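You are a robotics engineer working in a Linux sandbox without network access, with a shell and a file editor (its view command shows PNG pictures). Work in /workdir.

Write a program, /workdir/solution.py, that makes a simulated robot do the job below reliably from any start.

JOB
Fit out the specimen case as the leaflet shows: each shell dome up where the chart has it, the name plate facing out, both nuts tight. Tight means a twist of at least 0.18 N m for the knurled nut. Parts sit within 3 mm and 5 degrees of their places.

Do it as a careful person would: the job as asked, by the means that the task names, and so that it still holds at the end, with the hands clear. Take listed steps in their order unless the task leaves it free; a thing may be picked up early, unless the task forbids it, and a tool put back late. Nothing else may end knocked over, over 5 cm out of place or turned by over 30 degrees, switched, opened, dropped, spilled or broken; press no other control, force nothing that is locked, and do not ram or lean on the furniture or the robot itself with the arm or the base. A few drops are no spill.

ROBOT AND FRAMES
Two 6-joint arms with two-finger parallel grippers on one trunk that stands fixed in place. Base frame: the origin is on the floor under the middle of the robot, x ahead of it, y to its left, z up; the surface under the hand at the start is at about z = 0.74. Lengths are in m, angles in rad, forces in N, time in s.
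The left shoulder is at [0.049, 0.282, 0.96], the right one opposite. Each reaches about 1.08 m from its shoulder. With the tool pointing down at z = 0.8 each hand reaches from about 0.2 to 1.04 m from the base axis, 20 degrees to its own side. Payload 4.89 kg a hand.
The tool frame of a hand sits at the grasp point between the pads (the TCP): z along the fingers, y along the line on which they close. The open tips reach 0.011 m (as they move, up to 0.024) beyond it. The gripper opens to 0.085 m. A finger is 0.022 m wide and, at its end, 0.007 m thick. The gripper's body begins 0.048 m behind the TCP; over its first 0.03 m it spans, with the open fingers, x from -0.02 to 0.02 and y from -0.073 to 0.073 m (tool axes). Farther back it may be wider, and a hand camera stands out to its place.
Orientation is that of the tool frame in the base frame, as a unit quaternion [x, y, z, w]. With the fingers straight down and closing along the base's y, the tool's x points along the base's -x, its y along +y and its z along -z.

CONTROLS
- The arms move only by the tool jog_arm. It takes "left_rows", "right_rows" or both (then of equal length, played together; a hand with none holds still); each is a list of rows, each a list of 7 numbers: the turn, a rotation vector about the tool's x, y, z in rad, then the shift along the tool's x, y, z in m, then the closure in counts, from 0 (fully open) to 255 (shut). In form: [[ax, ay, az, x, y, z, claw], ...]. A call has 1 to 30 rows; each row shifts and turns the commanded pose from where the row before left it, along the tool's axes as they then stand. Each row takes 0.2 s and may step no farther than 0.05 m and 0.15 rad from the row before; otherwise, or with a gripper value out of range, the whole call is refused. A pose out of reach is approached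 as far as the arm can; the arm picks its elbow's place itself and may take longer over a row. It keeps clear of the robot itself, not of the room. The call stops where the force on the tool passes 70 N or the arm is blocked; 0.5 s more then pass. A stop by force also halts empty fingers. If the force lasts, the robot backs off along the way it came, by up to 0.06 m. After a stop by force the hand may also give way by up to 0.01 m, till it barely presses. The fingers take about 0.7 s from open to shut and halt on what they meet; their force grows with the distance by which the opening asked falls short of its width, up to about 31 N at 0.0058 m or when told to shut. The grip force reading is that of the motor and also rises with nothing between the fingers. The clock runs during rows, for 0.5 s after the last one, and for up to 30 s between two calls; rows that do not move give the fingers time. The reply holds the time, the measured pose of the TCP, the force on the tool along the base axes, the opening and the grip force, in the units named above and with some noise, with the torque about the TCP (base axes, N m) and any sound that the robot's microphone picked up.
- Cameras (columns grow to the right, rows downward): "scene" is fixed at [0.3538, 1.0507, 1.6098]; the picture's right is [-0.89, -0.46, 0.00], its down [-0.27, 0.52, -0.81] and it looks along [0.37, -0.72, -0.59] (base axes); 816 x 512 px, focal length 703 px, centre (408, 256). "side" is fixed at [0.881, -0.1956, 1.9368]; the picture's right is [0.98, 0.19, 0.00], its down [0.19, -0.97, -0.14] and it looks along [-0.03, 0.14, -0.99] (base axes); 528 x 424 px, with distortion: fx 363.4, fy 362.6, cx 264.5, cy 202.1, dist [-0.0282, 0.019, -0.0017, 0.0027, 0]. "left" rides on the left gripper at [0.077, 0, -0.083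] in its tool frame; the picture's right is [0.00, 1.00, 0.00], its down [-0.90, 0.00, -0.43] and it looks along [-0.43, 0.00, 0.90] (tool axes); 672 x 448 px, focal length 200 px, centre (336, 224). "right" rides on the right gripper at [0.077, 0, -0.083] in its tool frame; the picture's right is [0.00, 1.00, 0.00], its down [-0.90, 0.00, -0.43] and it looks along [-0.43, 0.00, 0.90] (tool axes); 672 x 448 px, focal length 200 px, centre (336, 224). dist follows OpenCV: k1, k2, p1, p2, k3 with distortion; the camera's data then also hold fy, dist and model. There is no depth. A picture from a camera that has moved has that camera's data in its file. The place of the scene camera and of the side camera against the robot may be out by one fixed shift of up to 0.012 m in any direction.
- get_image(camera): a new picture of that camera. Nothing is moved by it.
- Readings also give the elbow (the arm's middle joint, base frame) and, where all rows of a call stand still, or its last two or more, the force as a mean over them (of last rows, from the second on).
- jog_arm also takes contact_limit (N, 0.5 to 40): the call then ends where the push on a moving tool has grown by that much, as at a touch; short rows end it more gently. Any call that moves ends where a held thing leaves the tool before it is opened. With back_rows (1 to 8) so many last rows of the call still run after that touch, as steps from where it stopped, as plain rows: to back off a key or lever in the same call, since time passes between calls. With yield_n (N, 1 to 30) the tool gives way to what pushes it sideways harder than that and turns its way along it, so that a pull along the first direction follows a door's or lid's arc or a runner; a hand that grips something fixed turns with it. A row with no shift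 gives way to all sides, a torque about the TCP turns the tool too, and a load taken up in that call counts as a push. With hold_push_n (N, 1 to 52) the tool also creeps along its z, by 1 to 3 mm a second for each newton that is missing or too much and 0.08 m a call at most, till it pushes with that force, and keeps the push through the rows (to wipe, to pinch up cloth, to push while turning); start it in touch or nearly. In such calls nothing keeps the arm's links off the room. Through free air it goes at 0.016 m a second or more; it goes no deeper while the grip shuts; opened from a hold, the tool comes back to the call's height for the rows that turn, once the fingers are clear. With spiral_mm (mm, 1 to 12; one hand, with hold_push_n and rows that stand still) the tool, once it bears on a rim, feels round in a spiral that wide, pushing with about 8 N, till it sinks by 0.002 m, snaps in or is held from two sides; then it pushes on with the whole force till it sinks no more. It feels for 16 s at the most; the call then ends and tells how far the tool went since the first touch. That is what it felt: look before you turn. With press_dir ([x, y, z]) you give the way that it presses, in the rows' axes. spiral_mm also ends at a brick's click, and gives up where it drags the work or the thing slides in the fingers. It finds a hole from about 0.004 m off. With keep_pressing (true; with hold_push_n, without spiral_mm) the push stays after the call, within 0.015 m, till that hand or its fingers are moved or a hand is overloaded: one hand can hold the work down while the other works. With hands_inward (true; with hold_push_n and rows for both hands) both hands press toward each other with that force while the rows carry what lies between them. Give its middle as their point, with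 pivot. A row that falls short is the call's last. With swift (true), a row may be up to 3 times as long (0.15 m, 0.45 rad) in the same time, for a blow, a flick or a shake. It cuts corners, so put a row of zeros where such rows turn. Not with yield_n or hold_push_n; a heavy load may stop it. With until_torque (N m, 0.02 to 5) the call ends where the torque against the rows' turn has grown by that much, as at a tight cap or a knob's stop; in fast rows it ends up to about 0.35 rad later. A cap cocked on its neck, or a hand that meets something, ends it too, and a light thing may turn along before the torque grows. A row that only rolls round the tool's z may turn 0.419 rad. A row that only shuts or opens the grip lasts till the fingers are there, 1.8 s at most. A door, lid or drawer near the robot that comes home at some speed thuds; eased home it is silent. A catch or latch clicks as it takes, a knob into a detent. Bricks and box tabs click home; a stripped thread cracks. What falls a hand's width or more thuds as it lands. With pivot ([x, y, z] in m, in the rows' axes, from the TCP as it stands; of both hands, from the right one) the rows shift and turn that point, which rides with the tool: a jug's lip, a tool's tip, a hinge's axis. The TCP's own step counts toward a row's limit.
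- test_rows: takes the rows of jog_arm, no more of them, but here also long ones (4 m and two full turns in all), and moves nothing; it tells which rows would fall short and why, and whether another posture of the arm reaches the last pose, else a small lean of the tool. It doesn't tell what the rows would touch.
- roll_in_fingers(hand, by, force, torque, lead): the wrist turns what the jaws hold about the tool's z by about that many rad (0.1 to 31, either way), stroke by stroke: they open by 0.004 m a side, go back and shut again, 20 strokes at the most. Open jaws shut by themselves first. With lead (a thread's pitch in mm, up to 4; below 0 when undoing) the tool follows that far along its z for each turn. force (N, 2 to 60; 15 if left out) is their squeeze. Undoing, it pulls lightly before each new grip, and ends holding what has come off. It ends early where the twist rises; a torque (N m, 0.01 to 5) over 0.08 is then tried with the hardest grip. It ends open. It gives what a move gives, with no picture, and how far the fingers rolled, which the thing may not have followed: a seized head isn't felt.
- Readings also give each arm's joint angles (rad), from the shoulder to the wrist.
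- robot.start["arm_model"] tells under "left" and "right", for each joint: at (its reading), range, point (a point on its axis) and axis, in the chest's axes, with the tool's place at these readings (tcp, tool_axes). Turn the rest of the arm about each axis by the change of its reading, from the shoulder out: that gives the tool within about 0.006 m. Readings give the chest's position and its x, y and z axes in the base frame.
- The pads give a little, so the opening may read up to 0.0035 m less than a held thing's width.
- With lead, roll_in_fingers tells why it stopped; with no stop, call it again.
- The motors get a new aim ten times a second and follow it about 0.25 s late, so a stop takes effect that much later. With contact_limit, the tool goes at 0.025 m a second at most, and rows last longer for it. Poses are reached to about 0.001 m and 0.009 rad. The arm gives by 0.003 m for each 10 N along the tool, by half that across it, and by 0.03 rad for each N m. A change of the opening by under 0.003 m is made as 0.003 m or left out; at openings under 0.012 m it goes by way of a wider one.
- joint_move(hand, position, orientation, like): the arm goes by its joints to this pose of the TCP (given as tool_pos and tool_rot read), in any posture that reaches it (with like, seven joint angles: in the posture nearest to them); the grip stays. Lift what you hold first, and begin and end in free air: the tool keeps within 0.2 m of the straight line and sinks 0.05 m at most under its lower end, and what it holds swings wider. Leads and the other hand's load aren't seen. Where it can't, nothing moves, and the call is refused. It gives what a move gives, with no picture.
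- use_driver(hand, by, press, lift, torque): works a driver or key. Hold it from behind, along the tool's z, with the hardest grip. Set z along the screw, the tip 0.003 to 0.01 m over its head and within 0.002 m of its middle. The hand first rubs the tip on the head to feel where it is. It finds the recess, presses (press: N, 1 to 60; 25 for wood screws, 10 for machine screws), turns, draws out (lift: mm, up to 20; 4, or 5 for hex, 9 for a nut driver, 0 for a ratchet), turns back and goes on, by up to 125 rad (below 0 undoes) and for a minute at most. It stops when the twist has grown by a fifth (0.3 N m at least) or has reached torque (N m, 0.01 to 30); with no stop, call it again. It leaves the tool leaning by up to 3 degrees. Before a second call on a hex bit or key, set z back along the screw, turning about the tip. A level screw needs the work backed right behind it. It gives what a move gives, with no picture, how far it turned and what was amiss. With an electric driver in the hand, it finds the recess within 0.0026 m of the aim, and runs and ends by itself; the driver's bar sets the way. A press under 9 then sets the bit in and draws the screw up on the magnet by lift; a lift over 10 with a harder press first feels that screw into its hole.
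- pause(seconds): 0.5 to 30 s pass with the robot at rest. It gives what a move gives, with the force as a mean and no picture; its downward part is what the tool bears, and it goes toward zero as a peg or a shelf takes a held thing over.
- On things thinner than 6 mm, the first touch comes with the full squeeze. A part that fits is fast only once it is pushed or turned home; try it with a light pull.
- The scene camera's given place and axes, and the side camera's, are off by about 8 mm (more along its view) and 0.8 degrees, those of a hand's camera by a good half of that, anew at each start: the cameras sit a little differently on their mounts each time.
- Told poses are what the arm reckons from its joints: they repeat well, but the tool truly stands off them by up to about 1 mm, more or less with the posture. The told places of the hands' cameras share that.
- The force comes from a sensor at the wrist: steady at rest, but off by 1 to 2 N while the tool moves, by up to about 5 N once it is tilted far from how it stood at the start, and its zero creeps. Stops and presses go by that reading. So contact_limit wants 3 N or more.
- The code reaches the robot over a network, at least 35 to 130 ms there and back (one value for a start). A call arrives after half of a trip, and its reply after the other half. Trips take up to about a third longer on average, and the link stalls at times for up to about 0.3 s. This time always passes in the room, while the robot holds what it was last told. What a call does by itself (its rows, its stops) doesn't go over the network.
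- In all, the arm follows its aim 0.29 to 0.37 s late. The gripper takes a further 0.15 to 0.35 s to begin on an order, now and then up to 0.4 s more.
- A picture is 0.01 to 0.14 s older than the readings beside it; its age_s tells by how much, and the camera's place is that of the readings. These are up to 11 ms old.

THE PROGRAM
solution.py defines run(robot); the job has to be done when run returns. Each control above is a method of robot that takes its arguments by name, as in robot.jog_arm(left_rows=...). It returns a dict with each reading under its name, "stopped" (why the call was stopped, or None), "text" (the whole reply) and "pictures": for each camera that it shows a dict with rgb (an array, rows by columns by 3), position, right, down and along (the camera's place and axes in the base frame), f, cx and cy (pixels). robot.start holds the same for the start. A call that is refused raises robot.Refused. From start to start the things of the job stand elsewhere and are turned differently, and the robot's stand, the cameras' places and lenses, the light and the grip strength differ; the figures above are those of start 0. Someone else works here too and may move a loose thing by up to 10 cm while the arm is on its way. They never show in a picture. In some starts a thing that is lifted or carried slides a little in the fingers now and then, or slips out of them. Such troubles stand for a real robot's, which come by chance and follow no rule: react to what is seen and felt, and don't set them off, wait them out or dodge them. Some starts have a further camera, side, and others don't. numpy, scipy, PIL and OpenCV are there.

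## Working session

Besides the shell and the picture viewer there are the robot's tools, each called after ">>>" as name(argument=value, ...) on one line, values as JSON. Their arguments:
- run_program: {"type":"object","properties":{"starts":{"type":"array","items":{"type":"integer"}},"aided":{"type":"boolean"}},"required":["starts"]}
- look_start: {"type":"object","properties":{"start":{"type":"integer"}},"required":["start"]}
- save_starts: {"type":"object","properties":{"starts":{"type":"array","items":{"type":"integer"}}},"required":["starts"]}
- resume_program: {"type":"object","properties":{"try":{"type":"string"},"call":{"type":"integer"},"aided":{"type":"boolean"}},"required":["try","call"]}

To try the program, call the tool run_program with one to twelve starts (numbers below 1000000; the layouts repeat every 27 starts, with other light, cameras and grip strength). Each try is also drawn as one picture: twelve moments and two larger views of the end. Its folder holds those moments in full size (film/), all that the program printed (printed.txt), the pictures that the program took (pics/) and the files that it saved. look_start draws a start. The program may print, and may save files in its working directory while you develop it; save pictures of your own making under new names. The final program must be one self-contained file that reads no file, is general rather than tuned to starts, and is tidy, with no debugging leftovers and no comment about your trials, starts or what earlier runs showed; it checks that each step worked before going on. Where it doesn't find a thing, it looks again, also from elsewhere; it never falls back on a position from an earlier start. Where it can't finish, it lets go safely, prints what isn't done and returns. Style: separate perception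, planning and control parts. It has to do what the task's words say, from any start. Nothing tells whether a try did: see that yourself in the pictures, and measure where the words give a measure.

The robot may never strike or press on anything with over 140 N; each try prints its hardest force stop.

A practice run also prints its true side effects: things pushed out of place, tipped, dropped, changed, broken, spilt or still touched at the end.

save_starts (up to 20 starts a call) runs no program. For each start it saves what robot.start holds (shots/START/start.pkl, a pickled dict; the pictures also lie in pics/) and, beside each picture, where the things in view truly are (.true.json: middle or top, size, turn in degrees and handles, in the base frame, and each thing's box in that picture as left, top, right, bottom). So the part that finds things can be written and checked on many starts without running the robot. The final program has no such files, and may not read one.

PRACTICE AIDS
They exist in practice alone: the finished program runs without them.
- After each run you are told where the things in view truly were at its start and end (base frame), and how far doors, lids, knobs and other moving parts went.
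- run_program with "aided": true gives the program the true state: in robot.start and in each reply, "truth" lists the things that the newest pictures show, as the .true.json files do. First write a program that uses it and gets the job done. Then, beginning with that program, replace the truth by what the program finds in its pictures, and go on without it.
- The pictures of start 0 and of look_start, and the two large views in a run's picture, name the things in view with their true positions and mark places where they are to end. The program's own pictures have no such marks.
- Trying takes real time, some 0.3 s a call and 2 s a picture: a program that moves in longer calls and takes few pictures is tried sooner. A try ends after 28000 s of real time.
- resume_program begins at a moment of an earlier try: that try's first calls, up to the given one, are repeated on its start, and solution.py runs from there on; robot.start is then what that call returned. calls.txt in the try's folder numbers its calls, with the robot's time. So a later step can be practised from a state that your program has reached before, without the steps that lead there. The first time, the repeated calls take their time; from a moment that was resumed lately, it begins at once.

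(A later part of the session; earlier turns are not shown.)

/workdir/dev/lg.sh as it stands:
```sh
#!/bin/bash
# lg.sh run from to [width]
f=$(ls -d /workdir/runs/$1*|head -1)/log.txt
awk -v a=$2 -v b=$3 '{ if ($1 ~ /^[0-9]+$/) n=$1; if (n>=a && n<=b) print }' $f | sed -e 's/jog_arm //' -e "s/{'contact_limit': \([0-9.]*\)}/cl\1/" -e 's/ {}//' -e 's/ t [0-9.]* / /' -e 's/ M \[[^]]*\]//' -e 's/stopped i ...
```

>>> run_program(starts=[212,213,214,215,216,217,218,219,220,221,222,223], aided=true)

```text
start 212: the program ran to its end; ended at 1310 s after 476 calls; force stops 0; side effects: none; picture: runs/036_start212/film.png
truly, at the start (base frame, m): specimen case middle [0.919, -0.053, 0.767], turned -94.0 degrees; long divider middle [0.822, -0.298, 0.761], turned 2.0 degrees; short divider middle [0.946, -0.397, 0.761], turned -88.0 degrees; short divider middle [0.904, -0.399, 0.761], turned -88.0 degrees; short divider middle [0.862, -0.401, 0.761], turned -88.0 degrees; short divider middle [0.82, -0.403, 0.761], turned -88.0 degrees; name plate middle [0.756, -0.406, 0.762], turned -88.0 degrees; fan scallop middle [0.839, 0.464, 0.746], turned 69.0 degrees; young paua middle [0.645, 0.182, 0.747], turned -54.0 degrees; rock mussel middle [0.964, 0.313, 0.747], turned -81.0 degrees; ribbed cockle middle [0.715, 0.375, 0.748], turned 67.0 degrees; sea urchin middle [0.765, 0.24, 0.75], turned 1.0 degrees; spotted cowrie middle [0.92, 0.371, 0.75], turned -89.0 degrees; turban snail middle [0.649, 0.269, 0.752], turned -19.0 degrees; violet snail middle [0.898, 0.214, 0.75], turned 154.0 degrees; cushion star middle [0.961, 0.199, 0.746], turned 100.0 degrees
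truly, at the end (base frame, m): specimen case middle [0.919, -0.054, 0.767], turned -94.0 degrees; long divider middle [0.923, -0.054, 0.761], turned 86.0 degrees; short divider middle [0.916, -0.151, 0.761], turned -4.0 degrees; short divider middle [0.92, -0.087, 0.761], turned -4.0 degrees; short divider middle [0.924, -0.022, 0.761], turned -4.0 degrees; short divider middle [0.929, 0.043, 0.761], turned -4.0 degrees; name plate middle [0.841, -0.049, 0.762], turned -94.0 degrees; fan scallop middle [0.966, 0.075, 0.754], turned 114.0 degrees; young paua middle [0.963, 0.008, 0.755], turned -94.0 degrees; rock mussel middle [0.957, -0.056, 0.755], turned -93.0 degrees; ribbed cockle middle [0.954, -0.121, 0.756], turned 112.0 degrees; sea urchin middle [0.95, -0.185, 0.758], turned 46.0 degrees; spotted cowrie middle [0.896, 0.077, 0.757], turned -95.0 degrees; turban snail middle [0.892, 0.013, 0.76], turned 26.0 degrees; violet snail middle [0.888, -0.051, 0.758], turned -161.0 degrees; cushion star middle [0.882, -0.115, 0.754], turned 135.0 degrees

start 213: the program ran to its end; ended at 1343 s after 478 calls; force stops 0; side effects: none; picture: runs/036_start213/film.png
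truly, at the start (base frame, m): specimen case middle [0.905, -0.06, 0.767], turned -90.0 degrees; long divider middle [0.786, -0.292, 0.761], turned 6.0 degrees; short divider middle [0.917, -0.384, 0.761], turned -84.0 degrees; short divider middle [0.875, -0.389, 0.761], turned -84.0 degrees; short divider middle [0.833, -0.393, 0.761], turned -84.0 degrees; short divider middle [0.792, -0.397, 0.761], turned -84.0 degrees; name plate middle [0.728, -0.404, 0.762], turned -84.0 degrees; fan scallop middle [0.991, 0.266, 0.746], turned -112.0 degrees; young paua middle [1.006, 0.191, 0.747], turned 115.0 degrees; rock mussel middle [0.815, 0.431, 0.747], turned 164.0 degrees; ribbed cockle middle [0.939, 0.336, 0.748], turned -132.0 degrees; sea urchin middle [0.785, 0.373, 0.75], turned 94.0 degrees; spotted cowrie middle [0.787, 0.307, 0.75], turned 144.0 degrees; turban snail middle [0.805, 0.193, 0.752], turned 123.0 degrees; violet snail middle [0.909, 0.175, 0.75], turned -6.0 degrees; cushion star middle [0.621, 0.204, 0.746], turned 90.0 degrees
truly, at the end (base frame, m): specimen case middle [0.905, -0.06, 0.767], turned -90.0 degrees; long divider middle [0.908, -0.059, 0.761], turned 90.0 degrees; short divider middle [0.908, -0.157, 0.761], turned 0.0 degrees; short divider middle [0.908, -0.092, 0.761], turned 0.0 degrees; short divider middle [0.909, -0.027, 0.761], turned 0.0 degrees; short divider middle [0.908, 0.038, 0.761], turned 0.0 degrees; name plate middle [0.826, -0.06, 0.762], turned -90.0 degrees; fan scallop middle [0.943, 0.07, 0.754], turned -68.0 degrees; young paua middle [0.943, 0.006, 0.755], turned 88.0 degrees; rock mussel middle [0.944, -0.06, 0.755], turned 91.0 degrees; ribbed cockle middle [0.944, -0.125, 0.756], turned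 -83.0 degrees; sea urchin middle [0.944, -0.19, 0.758], turned 143.0 degrees; spotted cowrie middle [0.872, 0.07, 0.757], turned 93.0 degrees; turban snail middle [0.872, 0.006, 0.76], turned 172.0 degrees; violet snail middle [0.873, -0.059, 0.758], turned 43.0 degrees; cushion star middle [0.874, -0.125, 0.754], turned 41.0 degrees

start 214: the program ran to its end; ended at 1441 s after 597 calls; force stops 1, the hardest at 70 N; side effects: none; picture: runs/036_start214/film.png
truly, at the start (base frame, m): specimen case middle [0.936, 0.055, 0.767], turned -91.0 degrees; long divider middle [0.81, -0.18, 0.761], turned 0.0 degrees; short divider middle [0.93, -0.285, 0.761], turned -90.0 degrees; short divider middle [0.888, -0.285, 0.761], turned -90.0 degrees; short divider middle [0.846, -0.285, 0.761], turned -90.0 degrees; short divider middle [0.804, -0.285, 0.761], turned -90.0 degrees; name plate middle [0.74, -0.286, 0.762], turned -90.0 degrees; fan scallop middle [0.627, 0.358, 0.746], turned 28.0 degrees; young paua middle [0.888, 0.526, 0.747], turned 13.0 degrees; rock mussel middle [0.777, 0.439, 0.747], turned 81.0 degrees; ribbed cockle middle [0.7, 0.391, 0.748], turned 83.0 degrees; sea urchin middle [0.754, 0.338, 0.75], turned -177.0 degrees; spotted cowrie middle [0.778, 0.275, 0.75], turned 34.0 degrees; turban snail middle [0.988, 0.478, 0.752], turned 26.0 degrees; violet snail middle [0.933, 0.404, 0.75], turned -129.0 degrees; cushion star middle [0.856, 0.287, 0.746], turned 24.0 degrees
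truly, at the end (base frame, m): specimen case middle [0.934, 0.054, 0.767], turned -81.0 degrees; long divider middle [0.937, 0.055, 0.761], turned 99.0 degrees; short divider middle [0.952, -0.042, 0.761], turned 9.0 degrees; short divider middle [0.942, 0.023, 0.761], turned 9.0 degrees; short divider middle [0.932, 0.087, 0.761], turned 9.0 degrees; short divider middle [0.922, 0.151, 0.761], turned 9.0 degrees; name plate middle [0.856, 0.042, 0.762], turned -81.0 degrees; fan scallop middle [0.952, 0.189, 0.754], turned 86.0 degrees; young paua middle [0.962, 0.124, 0.755], turned 100.0 degrees; rock mussel middle [0.972, 0.059, 0.755], turned 100.0 degrees; ribbed cockle middle [0.982, -0.004, 0.756], turned 140.0 degrees; sea urchin middle [0.992, -0.067, 0.758], turned -120.0 degrees; spotted cowrie middle [0.882, 0.178, 0.757], turned 100.0 degrees; turban snail middle [0.894, 0.114, 0.76], turned 76.0 degrees; violet snail middle [0.903, 0.049, 0.758], turned -72.0 degrees; cushion star middle [0.913, -0.014, 0.754], turned 76.0 degrees
274 placing the rock mussel: the left hand missed its grip
431 first nut: the fingers met something beside the first nut
482 second nut: the fingers met something beside the second nut
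506 second nut: the fingers met something beside the second nut
530 second nut: the fingers met something beside the second nut
553 second nut: the left hand was stopped in row 4 (left hand): the force on the tool passed its limit at 70 N (the readings are from after the stop); the commanded pose is now the measured one
559 second nut: the fingers met something beside the second nut
583 second nut: the fingers met something beside the second nut
585 FAILED ['second nut']

start 215: the program ran to its end; ended at 1417 s after 562 calls; force stops 0; side effects: none; picture: runs/036_start215/film.png
truly, at the start (base frame, m): specimen case middle [0.936, -0.01, 0.767], turned -88.0 degrees; long divider middle [0.788, -0.252, 0.761], turned 3.0 degrees; short divider middle [0.914, -0.351, 0.761], turned -87.0 degrees; short divider middle [0.872, -0.353, 0.761], turned -87.0 degrees; short divider middle [0.83, -0.355, 0.761], turned -87.0 degrees; short divider middle [0.788, -0.357, 0.761], turned -87.0 degrees; name plate middle [0.724, -0.361, 0.762], turned -87.0 degrees; fan scallop middle [0.815, 0.44, 0.746], turned 0.0 degrees; young paua middle [0.986, 0.304, 0.747], turned 97.0 degrees; rock mussel middle [0.675, 0.394, 0.747], turned 167.0 degrees; ribbed cockle middle [0.88, 0.5, 0.748], turned -172.0 degrees; sea urchin middle [0.948, 0.488, 0.75], turned -128.0 degrees; spotted cowrie middle [0.818, 0.313, 0.75], turned -15.0 degrees; turban snail middle [0.655, 0.262, 0.752], turned -8.0 degrees; violet snail middle [0.906, 0.378, 0.75], turned -32.0 degrees; cushion star middle [0.906, 0.291, 0.746], turned -69.0 degrees
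truly, at the end (base frame, m): specimen case middle [0.935, -0.011, 0.767], turned -88.0 degrees; long divider middle [0.938, -0.011, 0.761], turned 92.0 degrees; short divider middle [0.941, -0.108, 0.761], turned 2.0 degrees; short divider middle [0.939, -0.043, 0.766], turned 2.0 degrees; short divider middle [0.937, 0.021, 0.766], turned 2.0 degrees; short divider middle [0.901, -0.006, 0.75], turned 105.0 degrees; name plate middle [0.856, -0.014, 0.762], turned -88.0 degrees; fan scallop middle [0.969, 0.12, 0.754], turned 50.0 degrees; young paua middle [0.972, 0.056, 0.755], turned 88.0 degrees; rock mussel middle [0.973, -0.01, 0.755], turned 92.0 degrees; ribbed cockle middle [0.977, -0.074, 0.756], turned -122.0 degrees; sea urchin middle [0.978, -0.139, 0.758], turned -44.0 degrees; spotted cowrie middle [0.898, 0.118, 0.757], turned -86.0 degrees; turban snail middle [0.907, 0.054, 0.763], turned 42.0 degrees; violet snail middle [0.904, -0.012, 0.763], turned 19.0 degrees; cushion star middle [0.902, -0.083, 0.758], turned -102.0 degrees
88 short divider 1: the right hand was stopped in row 11 (right hand): the held thing left the tool; the commanded pose is now the measured one
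111 short divider 1: the left hand missed its grip
187 short divider 1: the right hand was stopped in row 5 (right hand): the held thing left the tool; the commanded pose is now the measured one
199 short divider 1: a part that is not in its place wasn't found
211 short divider 1: a part that is not in its place wasn't found
223 short divider 1: a part that is not in its place wasn't found
225 FAILED ['short divider 1']
285 placing the turban snail: the left hand missed its grip
329 placing the sea urchin: the left hand was stopped in row 28 (left hand): the held thing left the tool; the commanded pose is now the measured one
509 first nut: the right hand was stopped in row 7 (right hand): the held thing left the tool; the commanded pose is now the measured one

start 216: the program ran to its end; ended at 1305 s after 483 calls; force stops 0; side effects: none; picture: runs/036_start216/film.png
truly, at the start (base frame, m): specimen case middle [0.901, -0.05, 0.767], turned -90.0 degrees; long divider middle [0.812, -0.284, 0.761], turned -5.0 degrees; short divider middle [0.922, -0.4, 0.761], turned -95.0 degrees; short divider middle [0.88, -0.396, 0.761], turned -95.0 degrees; short divider middle [0.838, -0.392, 0.761], turned -95.0 degrees; short divider middle [0.796, -0.388, 0.761], turned -95.0 degrees; name plate middle [0.733, -0.382, 0.762], turned -95.0 degrees; fan scallop middle [0.645, 0.409, 0.746], turned -157.0 degrees; young paua middle [0.854, 0.272, 0.747], turned -160.0 degrees; rock mussel middle [0.808, 0.39, 0.747], turned 52.0 degrees; ribbed cockle middle [0.879, 0.18, 0.748], turned 41.0 degrees; sea urchin middle [0.781, 0.246, 0.75], turned 57.0 degrees; spotted cowrie middle [0.654, 0.238, 0.75], turned 173.0 degrees; turban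 snail middle [0.712, 0.423, 0.752], turned 104.0 degrees; violet snail middle [0.688, 0.299, 0.75], turned -143.0 degrees; cushion star middle [0.914, 0.395, 0.746], turned 99.0 degrees
truly, at the end (base frame, m): specimen case middle [0.901, -0.051, 0.767], turned -90.0 degrees; long divider middle [0.904, -0.051, 0.761], turned 90.0 degrees; short divider middle [0.904, -0.148, 0.761], turned 0.0 degrees; short divider middle [0.904, -0.083, 0.761], turned 0.0 degrees; short divider middle [0.904, -0.018, 0.761], turned 0.0 degrees; short divider middle [0.904, 0.047, 0.761], turned 0.0 degrees; name plate middle [0.822, -0.05, 0.762], turned -91.0 degrees; fan scallop middle [0.942, 0.078, 0.754], turned -109.0 degrees; young paua middle [0.941, 0.014, 0.755], turned -91.0 degrees; rock mussel middle [0.941, -0.05, 0.755], turned 91.0 degrees; ribbed cockle middle [0.94, -0.115, 0.756], turned 51.0 degrees; sea urchin middle [0.939, -0.18, 0.758], turned 106.0 degrees; spotted cowrie middle [0.87, 0.08, 0.757], turned 92.0 degrees; turban snail middle [0.871, 0.015, 0.76], turned 153.0 degrees; violet snail middle [0.87, -0.051, 0.758], turned -118.0 degrees; cushion star middle [0.867, -0.114, 0.754], turned 139.0 degrees
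389 lid: the right hand was stopped in row 3 (right hand): the held thing left the tool; the commanded pose is now the measured one
430 first nut: the right hand was stopped in row 23 (right hand): the held thing left the tool; the commanded pose is now the measured one

start 217: the program ran to its end; ended at 1356 s after 529 calls; force stops 0; side effects: none; picture: runs/036_start217/film.png
truly, at the start (base frame, m): specimen case middle [0.901, -0.15, 0.767], turned -90.0 degrees; long divider middle [0.84, -0.397, 0.761], turned 6.0 degrees; short divider middle [0.97, -0.488, 0.761], turned -84.0 degrees; short divider middle [0.928, -0.493, 0.761], turned -84.0 degrees; short divider middle [0.887, -0.497, 0.761], turned -84.0 degrees; short divider middle [0.845, -0.502, 0.761], turned -84.0 degrees; name plate middle [0.781, -0.509, 0.762], turned -84.0 degrees; fan scallop middle [0.996, 0.308, 0.746], turned -157.0 degrees; young paua middle [0.992, 0.1, 0.747], turned -123.0 degrees; rock mussel middle [0.871, 0.379, 0.747], turned 152.0 degrees; ribbed cockle middle [0.846, 0.278, 0.748], turned -149.0 degrees; sea urchin middle [0.928, 0.115, 0.75], turned 93.0 degrees; spotted cowrie middle [0.744, 0.13, 0.75], turned 136.0 degrees; turban snail middle [0.738, 0.292, 0.752], turned 6.0 degrees; violet snail middle [1.038, -0.055, 0.75], turned 86.0 degrees; cushion star middle [0.835, 0.152, 0.746], turned -178.0 degrees
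truly, at the end (base frame, m): specimen case middle [0.901, -0.151, 0.767], turned -91.0 degrees; long divider middle [0.905, -0.151, 0.761], turned 89.0 degrees; short divider middle [0.903, -0.248, 0.761], turned -1.0 degrees; short divider middle [0.905, -0.183, 0.761], turned -1.0 degrees; short divider middle [0.905, -0.118, 0.761], turned -1.0 degrees; short divider middle [0.905, -0.053, 0.761], turned -1.0 degrees; name plate middle [0.823, -0.15, 0.762], turned -91.0 degrees; fan scallop middle [0.942, -0.022, 0.754], turned 145.0 degrees; young paua middle [0.941, -0.085, 0.755], turned -89.0 degrees; rock mussel middle [0.941, -0.15, 0.755], turned 88.0 degrees; ribbed cockle middle [0.94, -0.218, 0.756], turned 159.0 degrees; sea urchin middle [0.939, -0.282, 0.758], turned 54.0 degrees; spotted cowrie middle [0.87, -0.02, 0.757], turned 94.0 degrees; turban snail middle [0.87, -0.085, 0.76], turned -44.0 degrees; violet snail middle [0.871, -0.151, 0.758], turned 37.0 degrees; cushion star middle [0.867, -0.214, 0.754], turned 148.0 degrees
386 placing the fan scallop: the left hand was stopped in row 12 (left hand): the held thing left the tool; the commanded pose is now the measured one

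start 218: the program ran to its end; ended at 1475 s after 546 calls; force stops 0; side effects: none; picture: runs/036_start218/film.png
truly, at the start (base frame, m): specimen case middle [0.9, 0.038, 0.767], turned -89.0 degrees; long divider middle [0.829, -0.192, 0.761], turned -1.0 degrees; short divider middle [0.948, -0.299, 0.761], turned -91.0 degrees; short divider middle [0.906, -0.298, 0.761], turned -91.0 degrees; short divider middle [0.864, -0.298, 0.761], turned -91.0 degrees; short divider middle [0.822, -0.297, 0.761], turned -91.0 degrees; name plate middle [0.758, -0.296, 0.762], turned -91.0 degrees; fan scallop middle [0.832, 0.301, 0.746], turned -50.0 degrees; young paua middle [0.973, 0.528, 0.747], turned 84.0 degrees; rock mussel middle [0.735, 0.327, 0.747], turned 79.0 degrees; ribbed cockle middle [0.706, 0.589, 0.748], turned -23.0 degrees; sea urchin middle [0.883, 0.39, 0.75], turned -26.0 degrees; spotted cowrie middle [0.821, 0.537, 0.75], turned -81.0 degrees; turban snail middle [0.956, 0.322, 0.752], turned 134.0 degrees; violet snail middle [0.886, 0.477, 0.75], turned 77.0 degrees; cushion star middle [0.657, 0.284, 0.746], turned -45.0 degrees
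truly, at the end (base frame, m): specimen case middle [0.899, 0.039, 0.767], turned -88.0 degrees; long divider middle [0.903, 0.039, 0.761], turned 92.0 degrees; short divider middle [0.906, -0.059, 0.761], turned 2.0 degrees; short divider middle [0.904, 0.006, 0.761], turned 2.0 degrees; short divider middle [0.901, 0.072, 0.761], turned 2.0 degrees; short divider middle [0.899, 0.137, 0.761], turned 2.0 degrees; name plate middle [0.821, 0.036, 0.762], turned -88.0 degrees; fan scallop middle [0.935, 0.171, 0.754], turned -98.0 degrees; young paua middle [0.936, 0.105, 0.755], turned 92.0 degrees; rock mussel middle [0.939, 0.041, 0.755], turned 92.0 degrees; ribbed cockle middle [0.941, -0.025, 0.756], turned -116.0 degrees; sea urchin middle [0.943, -0.09, 0.758], turned -72.0 degrees; spotted cowrie middle [0.863, 0.166, 0.757], turned -87.0 degrees; turban snail middle [0.865, 0.104, 0.76], turned 88.0 degrees; violet snail middle [0.869, 0.038, 0.758], turned 30.0 degrees; cushion star middle [0.87, -0.025, 0.754], turned 69.0 degrees
197 placing the cushion star: the left hand was stopped in row 14 (left hand): the held thing left the tool; the commanded pose is now the measured one
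309 placing the ribbed cockle: the left hand was stopped in row 7 (left hand): the held thing left the tool; the commanded pose is now the measured one

start 219: the program ran to its end; ended at 1322 s after 487 calls; force stops 0; side effects: none; picture: runs/036_start219/film.png
truly, at the start (base frame, m): specimen case middle [0.913, 0.0, 0.767], turned -91.0 degrees; long divider middle [0.838, -0.249, 0.761], turned 3.0 degrees; short divider middle [0.963, -0.348, 0.761], turned -87.0 degrees; short divider middle [0.921, -0.35, 0.761], turned -87.0 degrees; short divider middle [0.879, -0.352, 0.761], turned -87.0 degrees; short divider middle [0.837, -0.355, 0.761], turned -87.0 degrees; name plate middle [0.773, -0.358, 0.762], turned -87.0 degrees; fan scallop middle [0.97, 0.245, 0.746], turned -179.0 degrees; young paua middle [0.906, 0.374, 0.747], turned 143.0 degrees; rock mussel middle [0.773, 0.24, 0.747], turned -173.0 degrees; ribbed cockle middle [0.63, 0.293, 0.748], turned -43.0 degrees; sea urchin middle [0.79, 0.423, 0.75], turned 64.0 degrees; spotted cowrie middle [0.894, 0.25, 0.75], turned -155.0 degrees; turban snail middle [0.933, 0.453, 0.752], turned 3.0 degrees; violet snail middle [0.692, 0.326, 0.75], turned 60.0 degrees; cushion star middle [0.822, 0.321, 0.746], turned 49.0 degrees
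truly, at the end (base frame, m): specimen case middle [0.913, 0.001, 0.767], turned -91.0 degrees; long divider middle [0.917, 0.001, 0.761], turned 89.0 degrees; short divider middle [0.915, -0.096, 0.761], turned -1.0 degrees; short divider middle [0.916, -0.031, 0.761], turned -1.0 degrees; short divider middle [0.917, 0.034, 0.761], turned -1.0 degrees; short divider middle [0.918, 0.099, 0.761], turned -1.0 degrees; name plate middle [0.835, 0.002, 0.762], turned -90.0 degrees; fan scallop middle [0.955, 0.13, 0.754], turned 125.0 degrees; young paua middle [0.954, 0.066, 0.755], turned 89.0 degrees; rock mussel middle [0.953, 0.001, 0.755], turned -91.0 degrees; ribbed cockle middle [0.951, -0.066, 0.756], turned -93.0 degrees; sea urchin middle [0.95, -0.129, 0.758], turned 14.0 degrees; spotted cowrie middle [0.883, 0.132, 0.757], turned -93.0 degrees; turban snail middle [0.883, 0.066, 0.76], turned -47.0 degrees; violet snail middle [0.881, 0.003, 0.758], turned 10.0 degrees; cushion star middle [0.882, -0.063, 0.754], turned 4.0 degrees
306 placing the young paua: the left hand was stopped in row 24 (left hand): the held thing left the tool; the commanded pose is now the measured one

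start 220: the program ran to its end; ended at 2949 s after 1429 calls; force stops 0; side effects: none; picture: runs/036_start220/film.png
truly, at the start (base frame, m): specimen case middle [0.896, -0.08, 0.767], turned -90.0 degrees; long divider middle [0.835, -0.322, 0.761], turned 6.0 degrees; short divider middle [0.966, -0.413, 0.761], turned -84.0 degrees; short divider middle [0.924, -0.418, 0.761], turned -84.0 degrees; short divider middle [0.882, -0.422, 0.761], turned -84.0 degrees; short divider middle [0.841, -0.427, 0.761], turned -84.0 degrees; name plate middle [0.777, -0.434, 0.762], turned -84.0 degrees; fan scallop middle [0.755, 0.323, 0.746], turned 87.0 degrees; young paua middle [0.973, 0.175, 0.747], turned 2.0 degrees; rock mussel middle [0.926, 0.453, 0.747], turned 52.0 degrees; ribbed cockle middle [0.817, 0.244, 0.748], turned -69.0 degrees; sea urchin middle [0.659, 0.268, 0.75], turned 76.0 degrees; spotted cowrie middle [0.715, 0.191, 0.75], turned -13.0 degrees; turban snail middle [0.904, 0.209, 0.752], turned 18.0 degrees; violet snail middle [0.855, 0.3, 0.75], turned 179.0 degrees; cushion star middle [0.972, 0.306, 0.746], turned -101.0 degrees
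truly, at the end (base frame, m): specimen case middle [0.894, -0.081, 0.767], turned -90.0 degrees; long divider middle [0.897, -0.082, 0.761], turned 90.0 degrees; short divider middle [0.897, -0.179, 0.761], turned 0.0 degrees; short divider middle [0.897, -0.114, 0.761], turned 0.0 degrees; short divider middle [0.897, -0.049, 0.761], turned 0.0 degrees; short divider middle [0.897, 0.016, 0.761], turned 0.0 degrees; name plate middle [0.815, -0.082, 0.762], turned -90.0 degrees; fan scallop middle [0.932, 0.048, 0.754], turned 39.0 degrees; young paua middle [0.933, -0.015, 0.755], turned 90.0 degrees; rock mussel middle [0.933, -0.081, 0.755], turned 92.0 degrees; ribbed cockle middle [0.932, -0.147, 0.756], turned -119.0 degrees; sea urchin middle [0.931, -0.213, 0.758], turned 26.0 degrees; spotted cowrie middle [0.86, 0.049, 0.757], turned -95.0 degrees; turban snail middle [0.862, -0.017, 0.76], turned -30.0 degrees; violet snail middle [0.861, -0.081, 0.758], turned 130.0 degrees; cushion star middle [0.863, -0.146, 0.754], turned -40.0 degrees
182 placing the wedge clam: the left hand was stopped in row 8 (left hand): the held thing left the tool; the commanded pose is now the measured one
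192 placing the wedge clam: the fingers met something beside the wedge clam
436 placing the wedge clam: the left hand was stopped in row 22 (left hand): the held thing left the tool; the commanded pose is now the measured one
540 placing the wedge clam: the wedge clam didn't come to its place
627 placing the wedge clam: the wedge clam didn't come to its place
712 placing the wedge clam: the wedge clam didn't come to its place
714 FAILED ['placing the wedge clam']
784 checking the wedge clam: the wedge clam is not where it was
880 checking the wedge clam: the wedge clam didn't come to its place
970 checking the wedge clam: the wedge clam didn't come to its place
1043 checking the wedge clam: the wedge clam didn't come to its place
1115 checking the wedge clam: the wedge clam didn't come to its place
1186 checking the wedge clam: the wedge clam didn't come to its place
1188 FAILED ['checking the wedge clam']
1212 first nut: the first nut is not where it was
1232 first nut: the first nut wasn't found
1236 second nut: the second nut is not where it was
1256 second nut: the second nut wasn't found
1276 first nut: the first nut wasn't found
1296 first nut: the first nut wasn't found
1316 second nut: the second nut wasn't found
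1336 second nut: the second nut wasn't found
1356 first nut: the first nut wasn't found
1376 first nut: the first nut wasn't found
1396 second nut: the second nut wasn't found
1416 second nut: the second nut wasn't found
1418 FAILED ['first nut', 'second nut']

start 221: the program ran to its end; ended at 1553 s after 603 calls; force stops 0; side effects: none; picture: runs/036_start221/film.png
truly, at the start (base frame, m): specimen case middle [0.926, -0.141, 0.767], turned 95.0 degrees; long divider middle [0.825, -0.424, 0.761], turned -17.0 degrees; short divider middle [0.909, -0.56, 0.761], turned -107.0 degrees; short divider middle [0.868, -0.547, 0.761], turned -107.0 degrees; short divider middle [0.828, -0.535, 0.761], turned -107.0 degrees; short divider middle [0.788, -0.522, 0.761], turned -107.0 degrees; name plate middle [0.727, -0.503, 0.762], turned -107.0 degrees; fan scallop middle [0.796, 0.269, 0.746], turned 9.0 degrees; young paua middle [0.874, 0.189, 0.747], turned -36.0 degrees; rock mussel middle [0.975, 0.206, 0.747], turned 173.0 degrees; ribbed cockle middle [0.647, 0.166, 0.748], turned -47.0 degrees; sea urchin middle [0.865, 0.092, 0.75], turned 119.0 degrees; spotted cowrie middle [0.721, 0.187, 0.75], turned -162.0 degrees; turban snail middle [0.799, 0.153, 0.752], turned -163.0 degrees; violet snail middle [0.789, 0.342, 0.75], turned 34.0 degrees; cushion star middle [0.712, 0.25, 0.746], turned 123.0 degrees
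truly, at the end (base frame, m): specimen case middle [0.925, -0.142, 0.767], turned 95.0 degrees; long divider middle [0.922, -0.142, 0.761], turned 95.0 degrees; short divider middle [0.931, -0.239, 0.761], turned 5.0 degrees; short divider middle [0.925, -0.175, 0.761], turned 5.0 degrees; short divider middle [0.919, -0.11, 0.761], turned 5.0 degrees; short divider middle [0.913, -0.045, 0.761], turned 5.0 degrees; name plate middle [0.976, -0.137, 0.75], turned 95.0 degrees; fan scallop middle [0.899, -0.274, 0.754], turned -46.0 degrees; young paua middle [0.892, -0.21, 0.755], turned -83.0 degrees; rock mussel middle [0.887, -0.145, 0.755], turned 96.0 degrees; ribbed cockle middle [0.879, -0.08, 0.756], turned -91.0 degrees; sea urchin middle [0.873, -0.016, 0.758], turned 75.0 degrees; spotted cowrie middle [0.969, -0.267, 0.757], turned -85.0 degrees; turban snail middle [0.965, -0.205, 0.76], turned 154.0 degrees; violet snail middle [0.946, -0.144, 0.758], turned -17.0 degrees; cushion star middle [0.95, -0.072, 0.754], turned 82.0 degrees
189 placing the fan scallop: the left hand missed its grip
420 name plate: a part didn't come to rest on the walls
437 name plate: the fingers met a part from above
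453 name plate: the right hand missed its grip
467 name plate: the fingers met a part from above
483 name plate: the right hand missed its grip
497 name plate: the fingers met a part from above
499 FAILED ['name plate']

start 222: the program ran to its end; ended at 1317 s after 494 calls; force stops 0; side effects: none; picture: runs/036_start222/film.png
truly, at the start (base frame, m): specimen case middle [0.927, -0.124, 0.767], turned 86.0 degrees; long divider middle [0.846, -0.356, 0.761], turned -1.0 degrees; short divider middle [0.965, -0.463, 0.761], turned -91.0 degrees; short divider middle [0.923, -0.462, 0.761], turned -91.0 degrees; short divider middle [0.881, -0.462, 0.761], turned -91.0 degrees; short divider middle [0.839, -0.461, 0.761], turned -91.0 degrees; name plate middle [0.775, -0.46, 0.762], turned -91.0 degrees; fan scallop middle [0.861, 0.304, 0.746], turned 88.0 degrees; young paua middle [0.663, 0.17, 0.747], turned 79.0 degrees; rock mussel middle [0.773, 0.217, 0.747], turned -156.0 degrees; ribbed cockle middle [0.827, 0.457, 0.748], turned -83.0 degrees; sea urchin middle [0.968, 0.249, 0.75], turned 62.0 degrees; spotted cowrie middle [0.758, 0.123, 0.75], turned 157.0 degrees; turban snail middle [0.915, 0.339, 0.752], turned -175.0 degrees; violet snail middle [0.792, 0.317, 0.75], turned 28.0 degrees; cushion star middle [0.862, 0.183, 0.746], turned -87.0 degrees
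truly, at the end (base frame, m): specimen case middle [0.926, -0.124, 0.767], turned 86.0 degrees; long divider middle [0.923, -0.123, 0.761], turned 86.0 degrees; short divider middle [0.916, -0.221, 0.761], turned -4.0 degrees; short divider middle [0.921, -0.156, 0.761], turned -5.0 degrees; short divider middle [0.926, -0.091, 0.761], turned -4.0 degrees; short divider middle [0.931, -0.026, 0.761], turned -4.0 degrees; name plate middle [1.005, -0.13, 0.762], turned 86.0 degrees; fan scallop middle [0.877, -0.251, 0.754], turned 82.0 degrees; young paua middle [0.882, -0.186, 0.755], turned 86.0 degrees; rock mussel middle [0.888, -0.122, 0.755], turned -95.0 degrees; ribbed cockle middle [0.892, -0.056, 0.756], turned -39.0 degrees; sea urchin middle [0.898, 0.01, 0.758], turned 114.0 degrees; spotted cowrie middle [0.948, -0.256, 0.757], turned 83.0 degrees; turban snail middle [0.953, -0.191, 0.76], turned -131.0 degrees; violet snail middle [0.958, -0.127, 0.758], turned 72.0 degrees; cushion star middle [0.965, -0.063, 0.754], turned -45.0 degrees
324 placing the wedge clam: the left hand was stopped in row 9 (left hand): the held thing left the tool; the commanded pose is now the measured one

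start 223: the program ran to its end; ended at 1340 s after 487 calls; force stops 0; side effects: none; picture: runs/036_start223/film.png
truly, at the start (base frame, m): specimen case middle [0.911, -0.024, 0.767], turned -91.0 degrees; long divider middle [0.852, -0.278, 0.761], turned -1.0 degrees; short divider middle [0.969, -0.386, 0.761], turned -91.0 degrees; short divider middle [0.927, -0.385, 0.761], turned -91.0 degrees; short divider middle [0.885, -0.384, 0.761], turned -91.0 degrees; short divider middle [0.843, -0.383, 0.761], turned -91.0 degrees; name plate middle [0.779, -0.381, 0.762], turned -91.0 degrees; fan scallop middle [1.013, 0.204, 0.746], turned -109.0 degrees; young paua middle [0.758, 0.402, 0.747], turned -155.0 degrees; rock mussel middle [0.841, 0.239, 0.747], turned -100.0 degrees; ribbed cockle middle [0.972, 0.474, 0.748], turned -53.0 degrees; sea urchin middle [0.762, 0.32, 0.75], turned 149.0 degrees; spotted cowrie middle [0.908, 0.302, 0.75], turned 37.0 degrees; turban snail middle [0.859, 0.4, 0.752], turned -17.0 degrees; violet snail middle [1.001, 0.313, 0.75], turned -67.0 degrees; cushion star middle [0.654, 0.373, 0.746], turned 86.0 degrees
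truly, at the end (base frame, m): specimen case middle [0.91, -0.024, 0.767], turned -96.0 degrees; long divider middle [0.913, -0.024, 0.761], turned 84.0 degrees; short divider middle [0.903, -0.121, 0.761], turned -6.0 degrees; short divider middle [0.91, -0.057, 0.761], turned -6.0 degrees; short divider middle [0.916, 0.008, 0.761], turned -6.0 degrees; short divider middle [0.923, 0.073, 0.761], turned -6.0 degrees; name plate middle [0.832, -0.017, 0.762], turned -96.0 degrees; fan scallop middle [0.962, 0.1, 0.754], turned -150.0 degrees; young paua middle [0.955, 0.037, 0.755], turned -96.0 degrees; rock mussel middle [0.948, -0.029, 0.755], turned -95.0 degrees; ribbed cockle middle [0.942, -0.094, 0.756], turned -110.0 degrees; sea urchin middle [0.936, -0.158, 0.758], turned 94.0 degrees; spotted cowrie middle [0.891, 0.109, 0.757], turned 87.0 degrees; turban snail middle [0.885, 0.044, 0.76], turned -73.0 degrees; violet snail middle [0.879, -0.022, 0.758], turned -124.0 degrees; cushion star middle [0.872, -0.085, 0.754], turned 35.0 degrees
```

```bash
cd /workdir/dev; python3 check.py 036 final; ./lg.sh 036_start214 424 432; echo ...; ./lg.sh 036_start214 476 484
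```

```text
212 scal 2.0 paua 1.1/0 muss 0.8/1 cock 1.0 urch 1.9 cowr 1.0/-1 snaiT 0.9 snai 1.5 star 1.7
213 scal 0.8 paua 1.0/-2 muss 0.4/1 cock 0.5 urch 0.5 cowr 0.8/3 snaiT 1.0 snai 0.8 star 1.5
214 scal 0.5 paua 0.3/1 muss 1.1/1 cock 0.2 urch 1.3 cowr 0.5/1 snaiT 2.3 snai 1.1 star 1.5
215 long divider 12.2 tilt 0! short divider 11.7 tilt 0! short divider 13.2 tilt 0! short divider 13.1 tilt 0! short divider 34.2 tilt 90! name plate 15.2 tilt 0! scal 14.1! paua 13.4/-6! muss 10.5/-2! cock 11.0! urch 10.4! cowr 16.5/0! snaiT 19.8! tilt12 snai 14.3! star 7.1! tilt12
216 scal 2.8 paua 1.5/-1 muss 1.7/1 cock 0.9 urch 0.9 cowr 1.7/2 snaiT 2.6 snai 1.5 star 2.3
217 scal 0.9 paua 1.3/2 muss 1.8/-1 cock 2.1 urch 1.2 cowr 0.6/5 snaiT 0.5 snai 2.4 star 1.6
218 scal 2.1 paua 0.7/0 muss 1.4/0 cock 1.0 urch 0.7 cowr 1.9/1 snaiT 1.4 snai 2.2 star 2.4
219 scal 1.3 paua 1.2/0 muss 1.3/0 cock 1.7 urch 0.5 cowr 0.2/-2 snaiT 1.4 snai 1.2 star 2.3
220 scal 0.9 paua 1.3/0 muss 0.6/2 cock 0.9 urch 2.3 cowr 1.5/-5! snaiT 0.9 snai 0.6 star 1.5
221 name plate 27.8 tilt 90! scal 1.1 paua 0.5/2 muss 0.6/1 cock 1.9 urch 2.0 cowr 1.5/0 snaiT 2.2 snai 12.4! star 2.8
222 scal 1.4 paua 1.1/0 muss 1.0/-1 cock 0.6 urch 1.5 cowr 1.1/-3 snaiT 0.9 snai 1.0 star 2.2
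223 scal 1.4 paua 0.3/0 muss 1.1/1 cock 1.5 urch 1.3 cowr 0.3/3 snaiT 0.6 snai 1.9 star 1.1
424 right 10 cl3 [.681,-.1796,.7694] [.002,1.0,.002,.001] F [-.5,-1.0,1.1] gap .0252 2.1 TOUCH 9
   # put 9.45 25.20
425 right 1 [.6808,-.1802,.7696] [.002,1.0,.002,.001] F [.0,-2.2,.5] gap .0288 .1
426 right 4 [.6809,-.1792,.8044] [.002,1.0,.002,.001] F [-.1,-.1,-.3] gap .0291 .2
427 right 12 [.56,-.4991,.9795] [.002,1.0,-.001,.001] F [.2,.2,-.3] gap .0853 .0
428 left 20 [.7508,-.1746,.8178] [-.001,1.0,.003,-.002] F [-1.2,.8,-.2] gap .0848 .1
429 get_image left
   # sight first nut .02 (68.9 -179.5 74.0 yaw .00) 1.16 in case (212.1 -7.8 .0 yaw 9.51) 
430 left 5 [.6819,-.1801,.7984] [-.001,1.0,.004,.001] F [-1.3,-.2,12.1] gap .038 1.8
431 left 16 cl3 [.6819,-.18,.7983] [-.001,1.0,.008,.001] F [-.6,.5,1.9] gap .0376 .3 TOUCH 2
   # down width 26.00 opening 38.00 room 6.00 high 35.96 yaw -.00
   #! first nut: the fingers met something beside the first nut
432 left 1 [.6816,-.1798,.8301] [-.001,1.0,.003,-.002] F [-1.0,-.2,-.1] gap .0376 .0
...
476 left 28 cl3 [.7539,.2064,.8225] [-.647,.762,.001,.0] F [-.8,.7,2.5] gap .0144 .1
477 left 28 cl3 [.7537,.2067,.8225] [-.616,.787,.0,-.001] F [-.8,.6,.9] gap .0144 .0 TOUCH 10
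478 left 1 [.7545,.206,.8525] [-.614,.79,.0,-.001] F [-1.0,.7,-.2] gap .0144 .0
   # proud .74 True
   # DONE first nut
479 left 12 [.7477,-.174,.8222] [.003,1.0,-.001,.0] F [-1.0,.6,-.1] gap .0848 .0
480 get_image left
   # sight second nut .02 (68.8 -18.4 74.0 yaw .00) 1.17 in case (213.0 -71.7 .0 yaw 9.39) 
481 left 4 [.6803,-.1801,.7988] [.002,1.0,.001,.0] F [-1.3,-.8,1.8] gap .038 .4
482 left 16 cl3 [.6803,-.1801,.7987] [.002,1.0,.003,.0] F [-.3,.3,1.4] gap .038 .1 TOUCH 2
   # down width 26.00 opening 38.00 room 6.00 high 36.35 yaw -.00
   #! second nut: the fingers met something beside the second nut
483 left 1 [.6803,-.1799,.8305] [.002,1.0,.0,-.002] F [-.8,.8,-.9] gap .038 .1
484 right 1 [.5586,-.4994,.9811] [.002,1.0,-.001,.001] F [.0,-.1,-.4] gap .0853 .1
```

```bash
cd /workdir/dev; sed -i 's/ -e .s\/0\\.\\(\[0-9\]\\)\/.\\1\/g.//' lg.sh; tail -1 lg.sh | tail -c 120; ./lg.sh 036_start221 407 424 170; ./lg.sh 036_start222 415 432 170 | grep -A9 "rack fit"
```

```text
CH \1/' -e 's/stopped in row \([0-9]*\) ([a-z]* hand): the/STOP \1/' -e 's/ None.*//' -e 's/, /,/g' | cut -c1-${4:-150}
407 get_image left
   # refit case False (711.9 -133.3 740.9 yaw 90.52) 0.88 153 moved 0.56
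   # sight wedge clam 0.02 (747.7 -3.2 748.0 yaw 91.00) 1.10 in case (129.7 -37.0 8.0 yaw 0.48) 
   # DONE placing the wedge clam
408 left 17 [0.5593,0.5004,0.9774] [0.0,1.0,-0.002,0.001] F [-0.2,0.4,-0.3] gap 0.0843 0.0
409 right 16 [0.7136,-0.5479,0.8313] [0.806,0.591,-0.003,-0.001] F [0.1,0.4,0.1] gap 0.0849 0.0
410 get_image right
   # rack fit (726.8 -502.5 748.0 yaw -107.09) 0.88
411 right 4 [0.7274,-0.5027,0.8146] [0.806,0.592,-0.003,-0.001] F [0.2,0.5,0.2] gap 0.018 0.0
412 right 6 cl4.0 [0.7272,-0.5029,0.7921] [0.806,0.591,-0.003,-0.001] F [-0.1,0.5,0.3] gap 0.018 0.2
413 right 1 [0.7272,-0.5029,0.7921] [0.806,0.591,-0.003,-0.001] F [-0.2,0.9,0.4] gap 0.004 38.2
414 right 2 [0.7274,-0.503,0.8068] [0.806,0.591,-0.003,-0.001] F [0.3,0.7,-0.4] gap 0.004 39.1
415 right 28 [0.7624,-0.2926,0.8486] [-0.041,0.999,-0.002,0.001] F [0.4,0.1,0.3] gap 0.004 39.1
416 right 19 [0.7892,-0.1333,0.8477] [0.708,-0.706,0.001,0.003] F [0.5,0.1,0.2] gap 0.004 39.0
417 right 3 cl8 [0.7886,-0.1326,0.8342] [0.708,-0.707,0.0,0.002] F [0.4,0.5,0.6] gap 0.004 38.6
418 get_image right
   # refit case False (711.7 -131.9 739.7 yaw 90.53) 0.92 158 moved 1.39
419 right 1 [0.7884,-0.1314,0.8341] [0.711,-0.703,0.001,0.002] F [0.3,0.2,0.4] gap 0.004 39.0
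420 right 9 cl19.5 [0.7892,-0.1316,0.8221] [0.711,-0.703,0.001,0.0] F [-1.8,-0.1,17.2] gap 0.004 39.1
   #! name plate: a part didn't come to rest on the walls
421 left 1 [0.5592,0.5002,0.9774] [0.0,1.0,-0.002,0.001] F [-0.4,0.3,-0.1] gap 0.0843 0.1
422 right 1 [0.7892,-0.1315,0.822] [0.711,-0.703,0.003,-0.001] F [0.4,1.3,17.2] gap 0.004 38.7
423 right 28 cl3 [0.7893,-0.1315,0.822] [0.711,-0.703,0.001,0.001] F [0.2,0.7,2.2] gap 0.004 38.7 TOUCH 3
424 right 1 [0.7879,-0.1319,0.8219] [0.711,-0.703,0.001,0.001] F [0.4,0.8,0.8] gap 0.0099 0.1
```

```bash
cd /workdir/dev; ./lg.sh 036_start215 84 112 170 | grep -v get_image; echo; ./lg.sh 036_start215 170 200 190 | grep -v get_image
```

```text
84 right 3 [0.79,-0.3761,0.8035] [0.689,0.725,0.001,0.001] F [0.3,-1.2,0.3] gap 0.0179 0.0
85 right 6 cl4.0 [0.7899,-0.3758,0.782] [0.689,0.725,0.001,0.001] F [-0.5,-0.7,1.0] gap 0.0179 0.1
86 right 1 [0.7899,-0.3758,0.7819] [0.689,0.725,0.001,0.001] F [-0.4,-0.9,1.2] gap 0.0047 25.5
87 right 2 [0.7895,-0.3756,0.7962] [0.689,0.725,0.001,0.001] F [-0.5,-0.5,0.3] gap 0.0047 25.5
88 right 28 [0.7767,-0.2314,0.8366] [0.508,0.862,0.0,0.002] F [0.2,-0.9,0.4] gap 0.0 21.3 STOP 11 held thing left the tool; the commanded pose is now the measured one | r
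   #! short divider 1: the right hand was STOP 11 held thing left the tool; the commanded pose is now the measured one
89 left 1 [0.5596,0.5003,0.979] [-0.001,1.0,0.0,-0.001] F [-0.2,-0.4,-0.6] gap 0.085 0.0
90 right 1 [0.7768,-0.2309,0.8366] [0.508,0.862,0.0,0.002] F [-0.7,-1.0,0.0] gap 0.0 21.2
91 right 1 [0.7768,-0.2309,0.8366] [0.508,0.862,0.0,0.002] F [-0.5,-0.8,-0.3] gap 0.0 21.0
92 right 10 [0.8049,-0.1008,0.8569] [-0.001,1.0,0.0,0.003] F [-0.2,0.3,0.5] gap 0.085 0.0
   # refit case False (729.4 -1.8 739.9 yaw -90.43) 0.92 285 moved 1.31
94 right 6 [0.845,-0.2167,0.8568] [-0.001,1.0,0.001,0.003] F [0.0,0.2,0.5] gap 0.085 0.0
96 right 5 [0.8448,-0.1261,0.8316] [-0.001,1.0,0.0,0.003] F [0.3,-1.0,0.7] gap 0.085 0.0
98 right 7 [0.8456,-0.3067,0.8325] [-0.001,1.0,0.001,0.003] F [-0.2,0.3,0.6] gap 0.085 0.2
100 right 5 [0.7751,-0.2163,0.8319] [-0.001,1.0,0.0,0.003] F [-0.6,-0.5,0.4] gap 0.085 0.0
   # fallen 2 0.86 (765.8 -264.6 757.1 yaw 88.10) tilt [18.01 -0.12  0.02] from (768.6 -216.6 803.7 yaw -61.02)
102 right 15 [0.7711,-0.2882,0.7997] [-0.695,0.715,0.057,-0.053] F [0.1,-0.8,0.3] gap 0.0374 0.1
103 right 11 cl3 [0.7681,-0.2876,0.7741] [-0.695,0.715,0.057,-0.053] F [-0.5,-1.0,0.9] gap 0.0374 0.0
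   # edges 0.00
104 right 1 [0.7681,-0.2876,0.7742] [-0.695,0.715,0.057,-0.053] F [-0.3,-1.2,1.0] gap 0.0374 0.1
105 right 1 [0.7682,-0.2877,0.7744] [-0.695,0.715,0.057,-0.053] F [0.3,-0.5,1.6] gap 0.0265 27.6
106 right 28 [0.7061,-0.0513,0.8561] [-0.101,0.935,0.339,-0.034] F [0.4,-1.4,1.2] gap 0.0265 27.8
107 right 4 [0.6964,-0.0137,0.8619] [-0.004,0.925,0.381,0.002] F [-0.3,-0.5,0.9] gap 0.0265 28.6
108 left 15 [0.7359,0.0438,0.8889] [-0.003,0.924,-0.382,0.002] F [-0.8,-0.3,2.2] gap 0.0175 0.1
109 left 10 cl4.0 [0.7363,0.0162,0.8623] [-0.003,0.924,-0.382,0.003] F [-0.4,-0.4,2.3] gap 0.0175 0.0
110 left 1 [0.7363,0.016,0.8624] [-0.005,0.926,-0.378,0.003] F [-0.4,-1.5,2.6] gap 0.0066 27.8
111 left 1 [0.7363,0.0161,0.8623] [-0.002,0.924,-0.384,0.003] F [-0.4,-0.4,1.9] gap 0.014 0.0
   #! short divider 1: the left hand missed its grip
112 left 1 [0.7363,0.0161,0.8623] [-0.002,0.924,-0.384,0.003] F [-0.9,-0.5,1.9] gap 0.014 0.1

   # refit case False (729.5 -3.9 739.7 yaw -90.35) 0.89 262 moved 0.38
   # part (-0.5 0.1 33.5 yaw -0.17) 0.98 53 grip (17.2 -0.0 33.2 yaw 179.98) tilt [0.01 0.01]
171 right 2 [0.7457,-0.102,0.81] [0.005,1.0,0.001,0.002] F [0.4,0.0,0.7] gap 0.0047 25.4
172 right 28 [0.7446,-0.1018,0.8069] [0.006,1.0,0.002,0.002] F [1.9,1.1,0.1] gap 0.0047 25.0
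173 right 13 [0.7458,-0.1028,0.8059] [0.004,1.0,0.001,0.002] F [0.3,-0.3,0.0] gap 0.0047 25.0
174 right 8 cl8 [0.7457,-0.1025,0.7813] [0.004,1.0,0.001,0.002] F [-0.5,-1.6,1.6] gap 0.0047 25.5 TOUCH 8
   # left 0.10 grip (16.8 -1.0 33.3 yaw 179.89)
175 right 1 [0.7457,-0.1025,0.7812] [0.004,1.0,0.001,0.002] F [0.0,-1.5,0.4] gap 0.016 0.0
176 right 2 [0.7455,-0.1026,0.8205] [0.004,1.0,0.001,0.002] F [-0.2,0.0,-0.5] gap 0.016 0.0
   # DONE short divider 4
177 right 4 [0.8057,-0.1041,0.857] [0.0,1.0,0.0,0.001] F [0.5,-0.5,0.0] gap 0.0842 0.0
   # refit case False (729.3 -5.7 739.8 yaw -90.40) 0.87 285 moved 1.79
179 right 5 [0.7963,-0.0084,0.8566] [0.0,1.0,0.0,0.002] F [-0.1,-0.1,0.5] gap 0.0842 0.1
181 right 5 [0.7965,0.0813,0.8315] [0.0,1.0,0.0,0.002] F [0.8,-0.3,-0.3] gap 0.0842 0.1
183 right 7 [0.7964,-0.099,0.8317] [0.001,1.0,0.001,0.002] F [0.2,-0.2,0.7] gap 0.0842 0.0
185 right 5 [0.727,-0.0086,0.8316] [0.001,1.0,0.0,0.002] F [0.6,-0.3,0.0] gap 0.0842 0.1
   # fallen 1 0.35 (737.7 -3.1 738.9 yaw -3.44) tilt [-2.17  9.69  0.18] from (719.9 -8.4 830.2 yaw 0.17)
187 right 5 [0.724,0.0007,0.7987] [0.029,0.996,0.001,-0.079] F [-1.4,-0.9,7.2] gap 0.0335 0.6 STOP 5 held thing left the tool; the commanded pose is now the measured one | right joints allow
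   #! short divider 1: the right hand was STOP 5 held thing left the tool; the commanded pose is now the measured one
188 left 1 [0.5594,0.5007,0.9783] [-0.002,1.0,-0.001,0.001] F [0.3,0.2,-0.2] gap 0.085 0.0
189 right 1 [0.723,-0.0001,0.8266] [0.029,0.996,0.0,-0.08] F [0.4,-1.2,0.1] gap 0.0378 0.1
190 right 6 [0.8065,-0.1066,0.8561] [0.0,1.0,0.001,0.0] F [-0.5,-0.4,0.1] gap 0.0846 0.0
   # refit case False (729.4 -5.5 740.0 yaw -90.41) 0.86 275 moved 0.26
192 right 5 [0.8137,-0.0159,0.8564] [0.0,1.0,0.0,0.001] F [0.3,-0.5,-0.1] gap 0.0846 0.1
194 right 5 [0.8135,0.0733,0.8312] [0.0,1.0,0.0,0.001] F [0.2,-1.6,0.0] gap 0.0846 0.1
196 right 7 [0.8141,-0.1061,0.8313] [0.0,1.0,0.001,0.001] F [0.1,0.0,0.7] gap 0.0846 0.1
198 right 5 [0.7437,-0.0163,0.8311] [0.0,1.0,0.0,0.002] F [0.2,-0.3,0.8] gap 0.0846 0.1
   # fallen 1 0.29 (765.1 -66.3 748.2 yaw 4.02) tilt [ 2.63  0.19 -0.  ] from (736.6 -16.2 736.9 yaw -3.44)
   #! short divider 1: a part that is not in its place wasn't found
200 left 1 [0.5596,0.5006,0.9783] [-0.002,1.0,-0.001,0.001] F [0.4,-0.2,-0.3] gap 0.085 0.0
```

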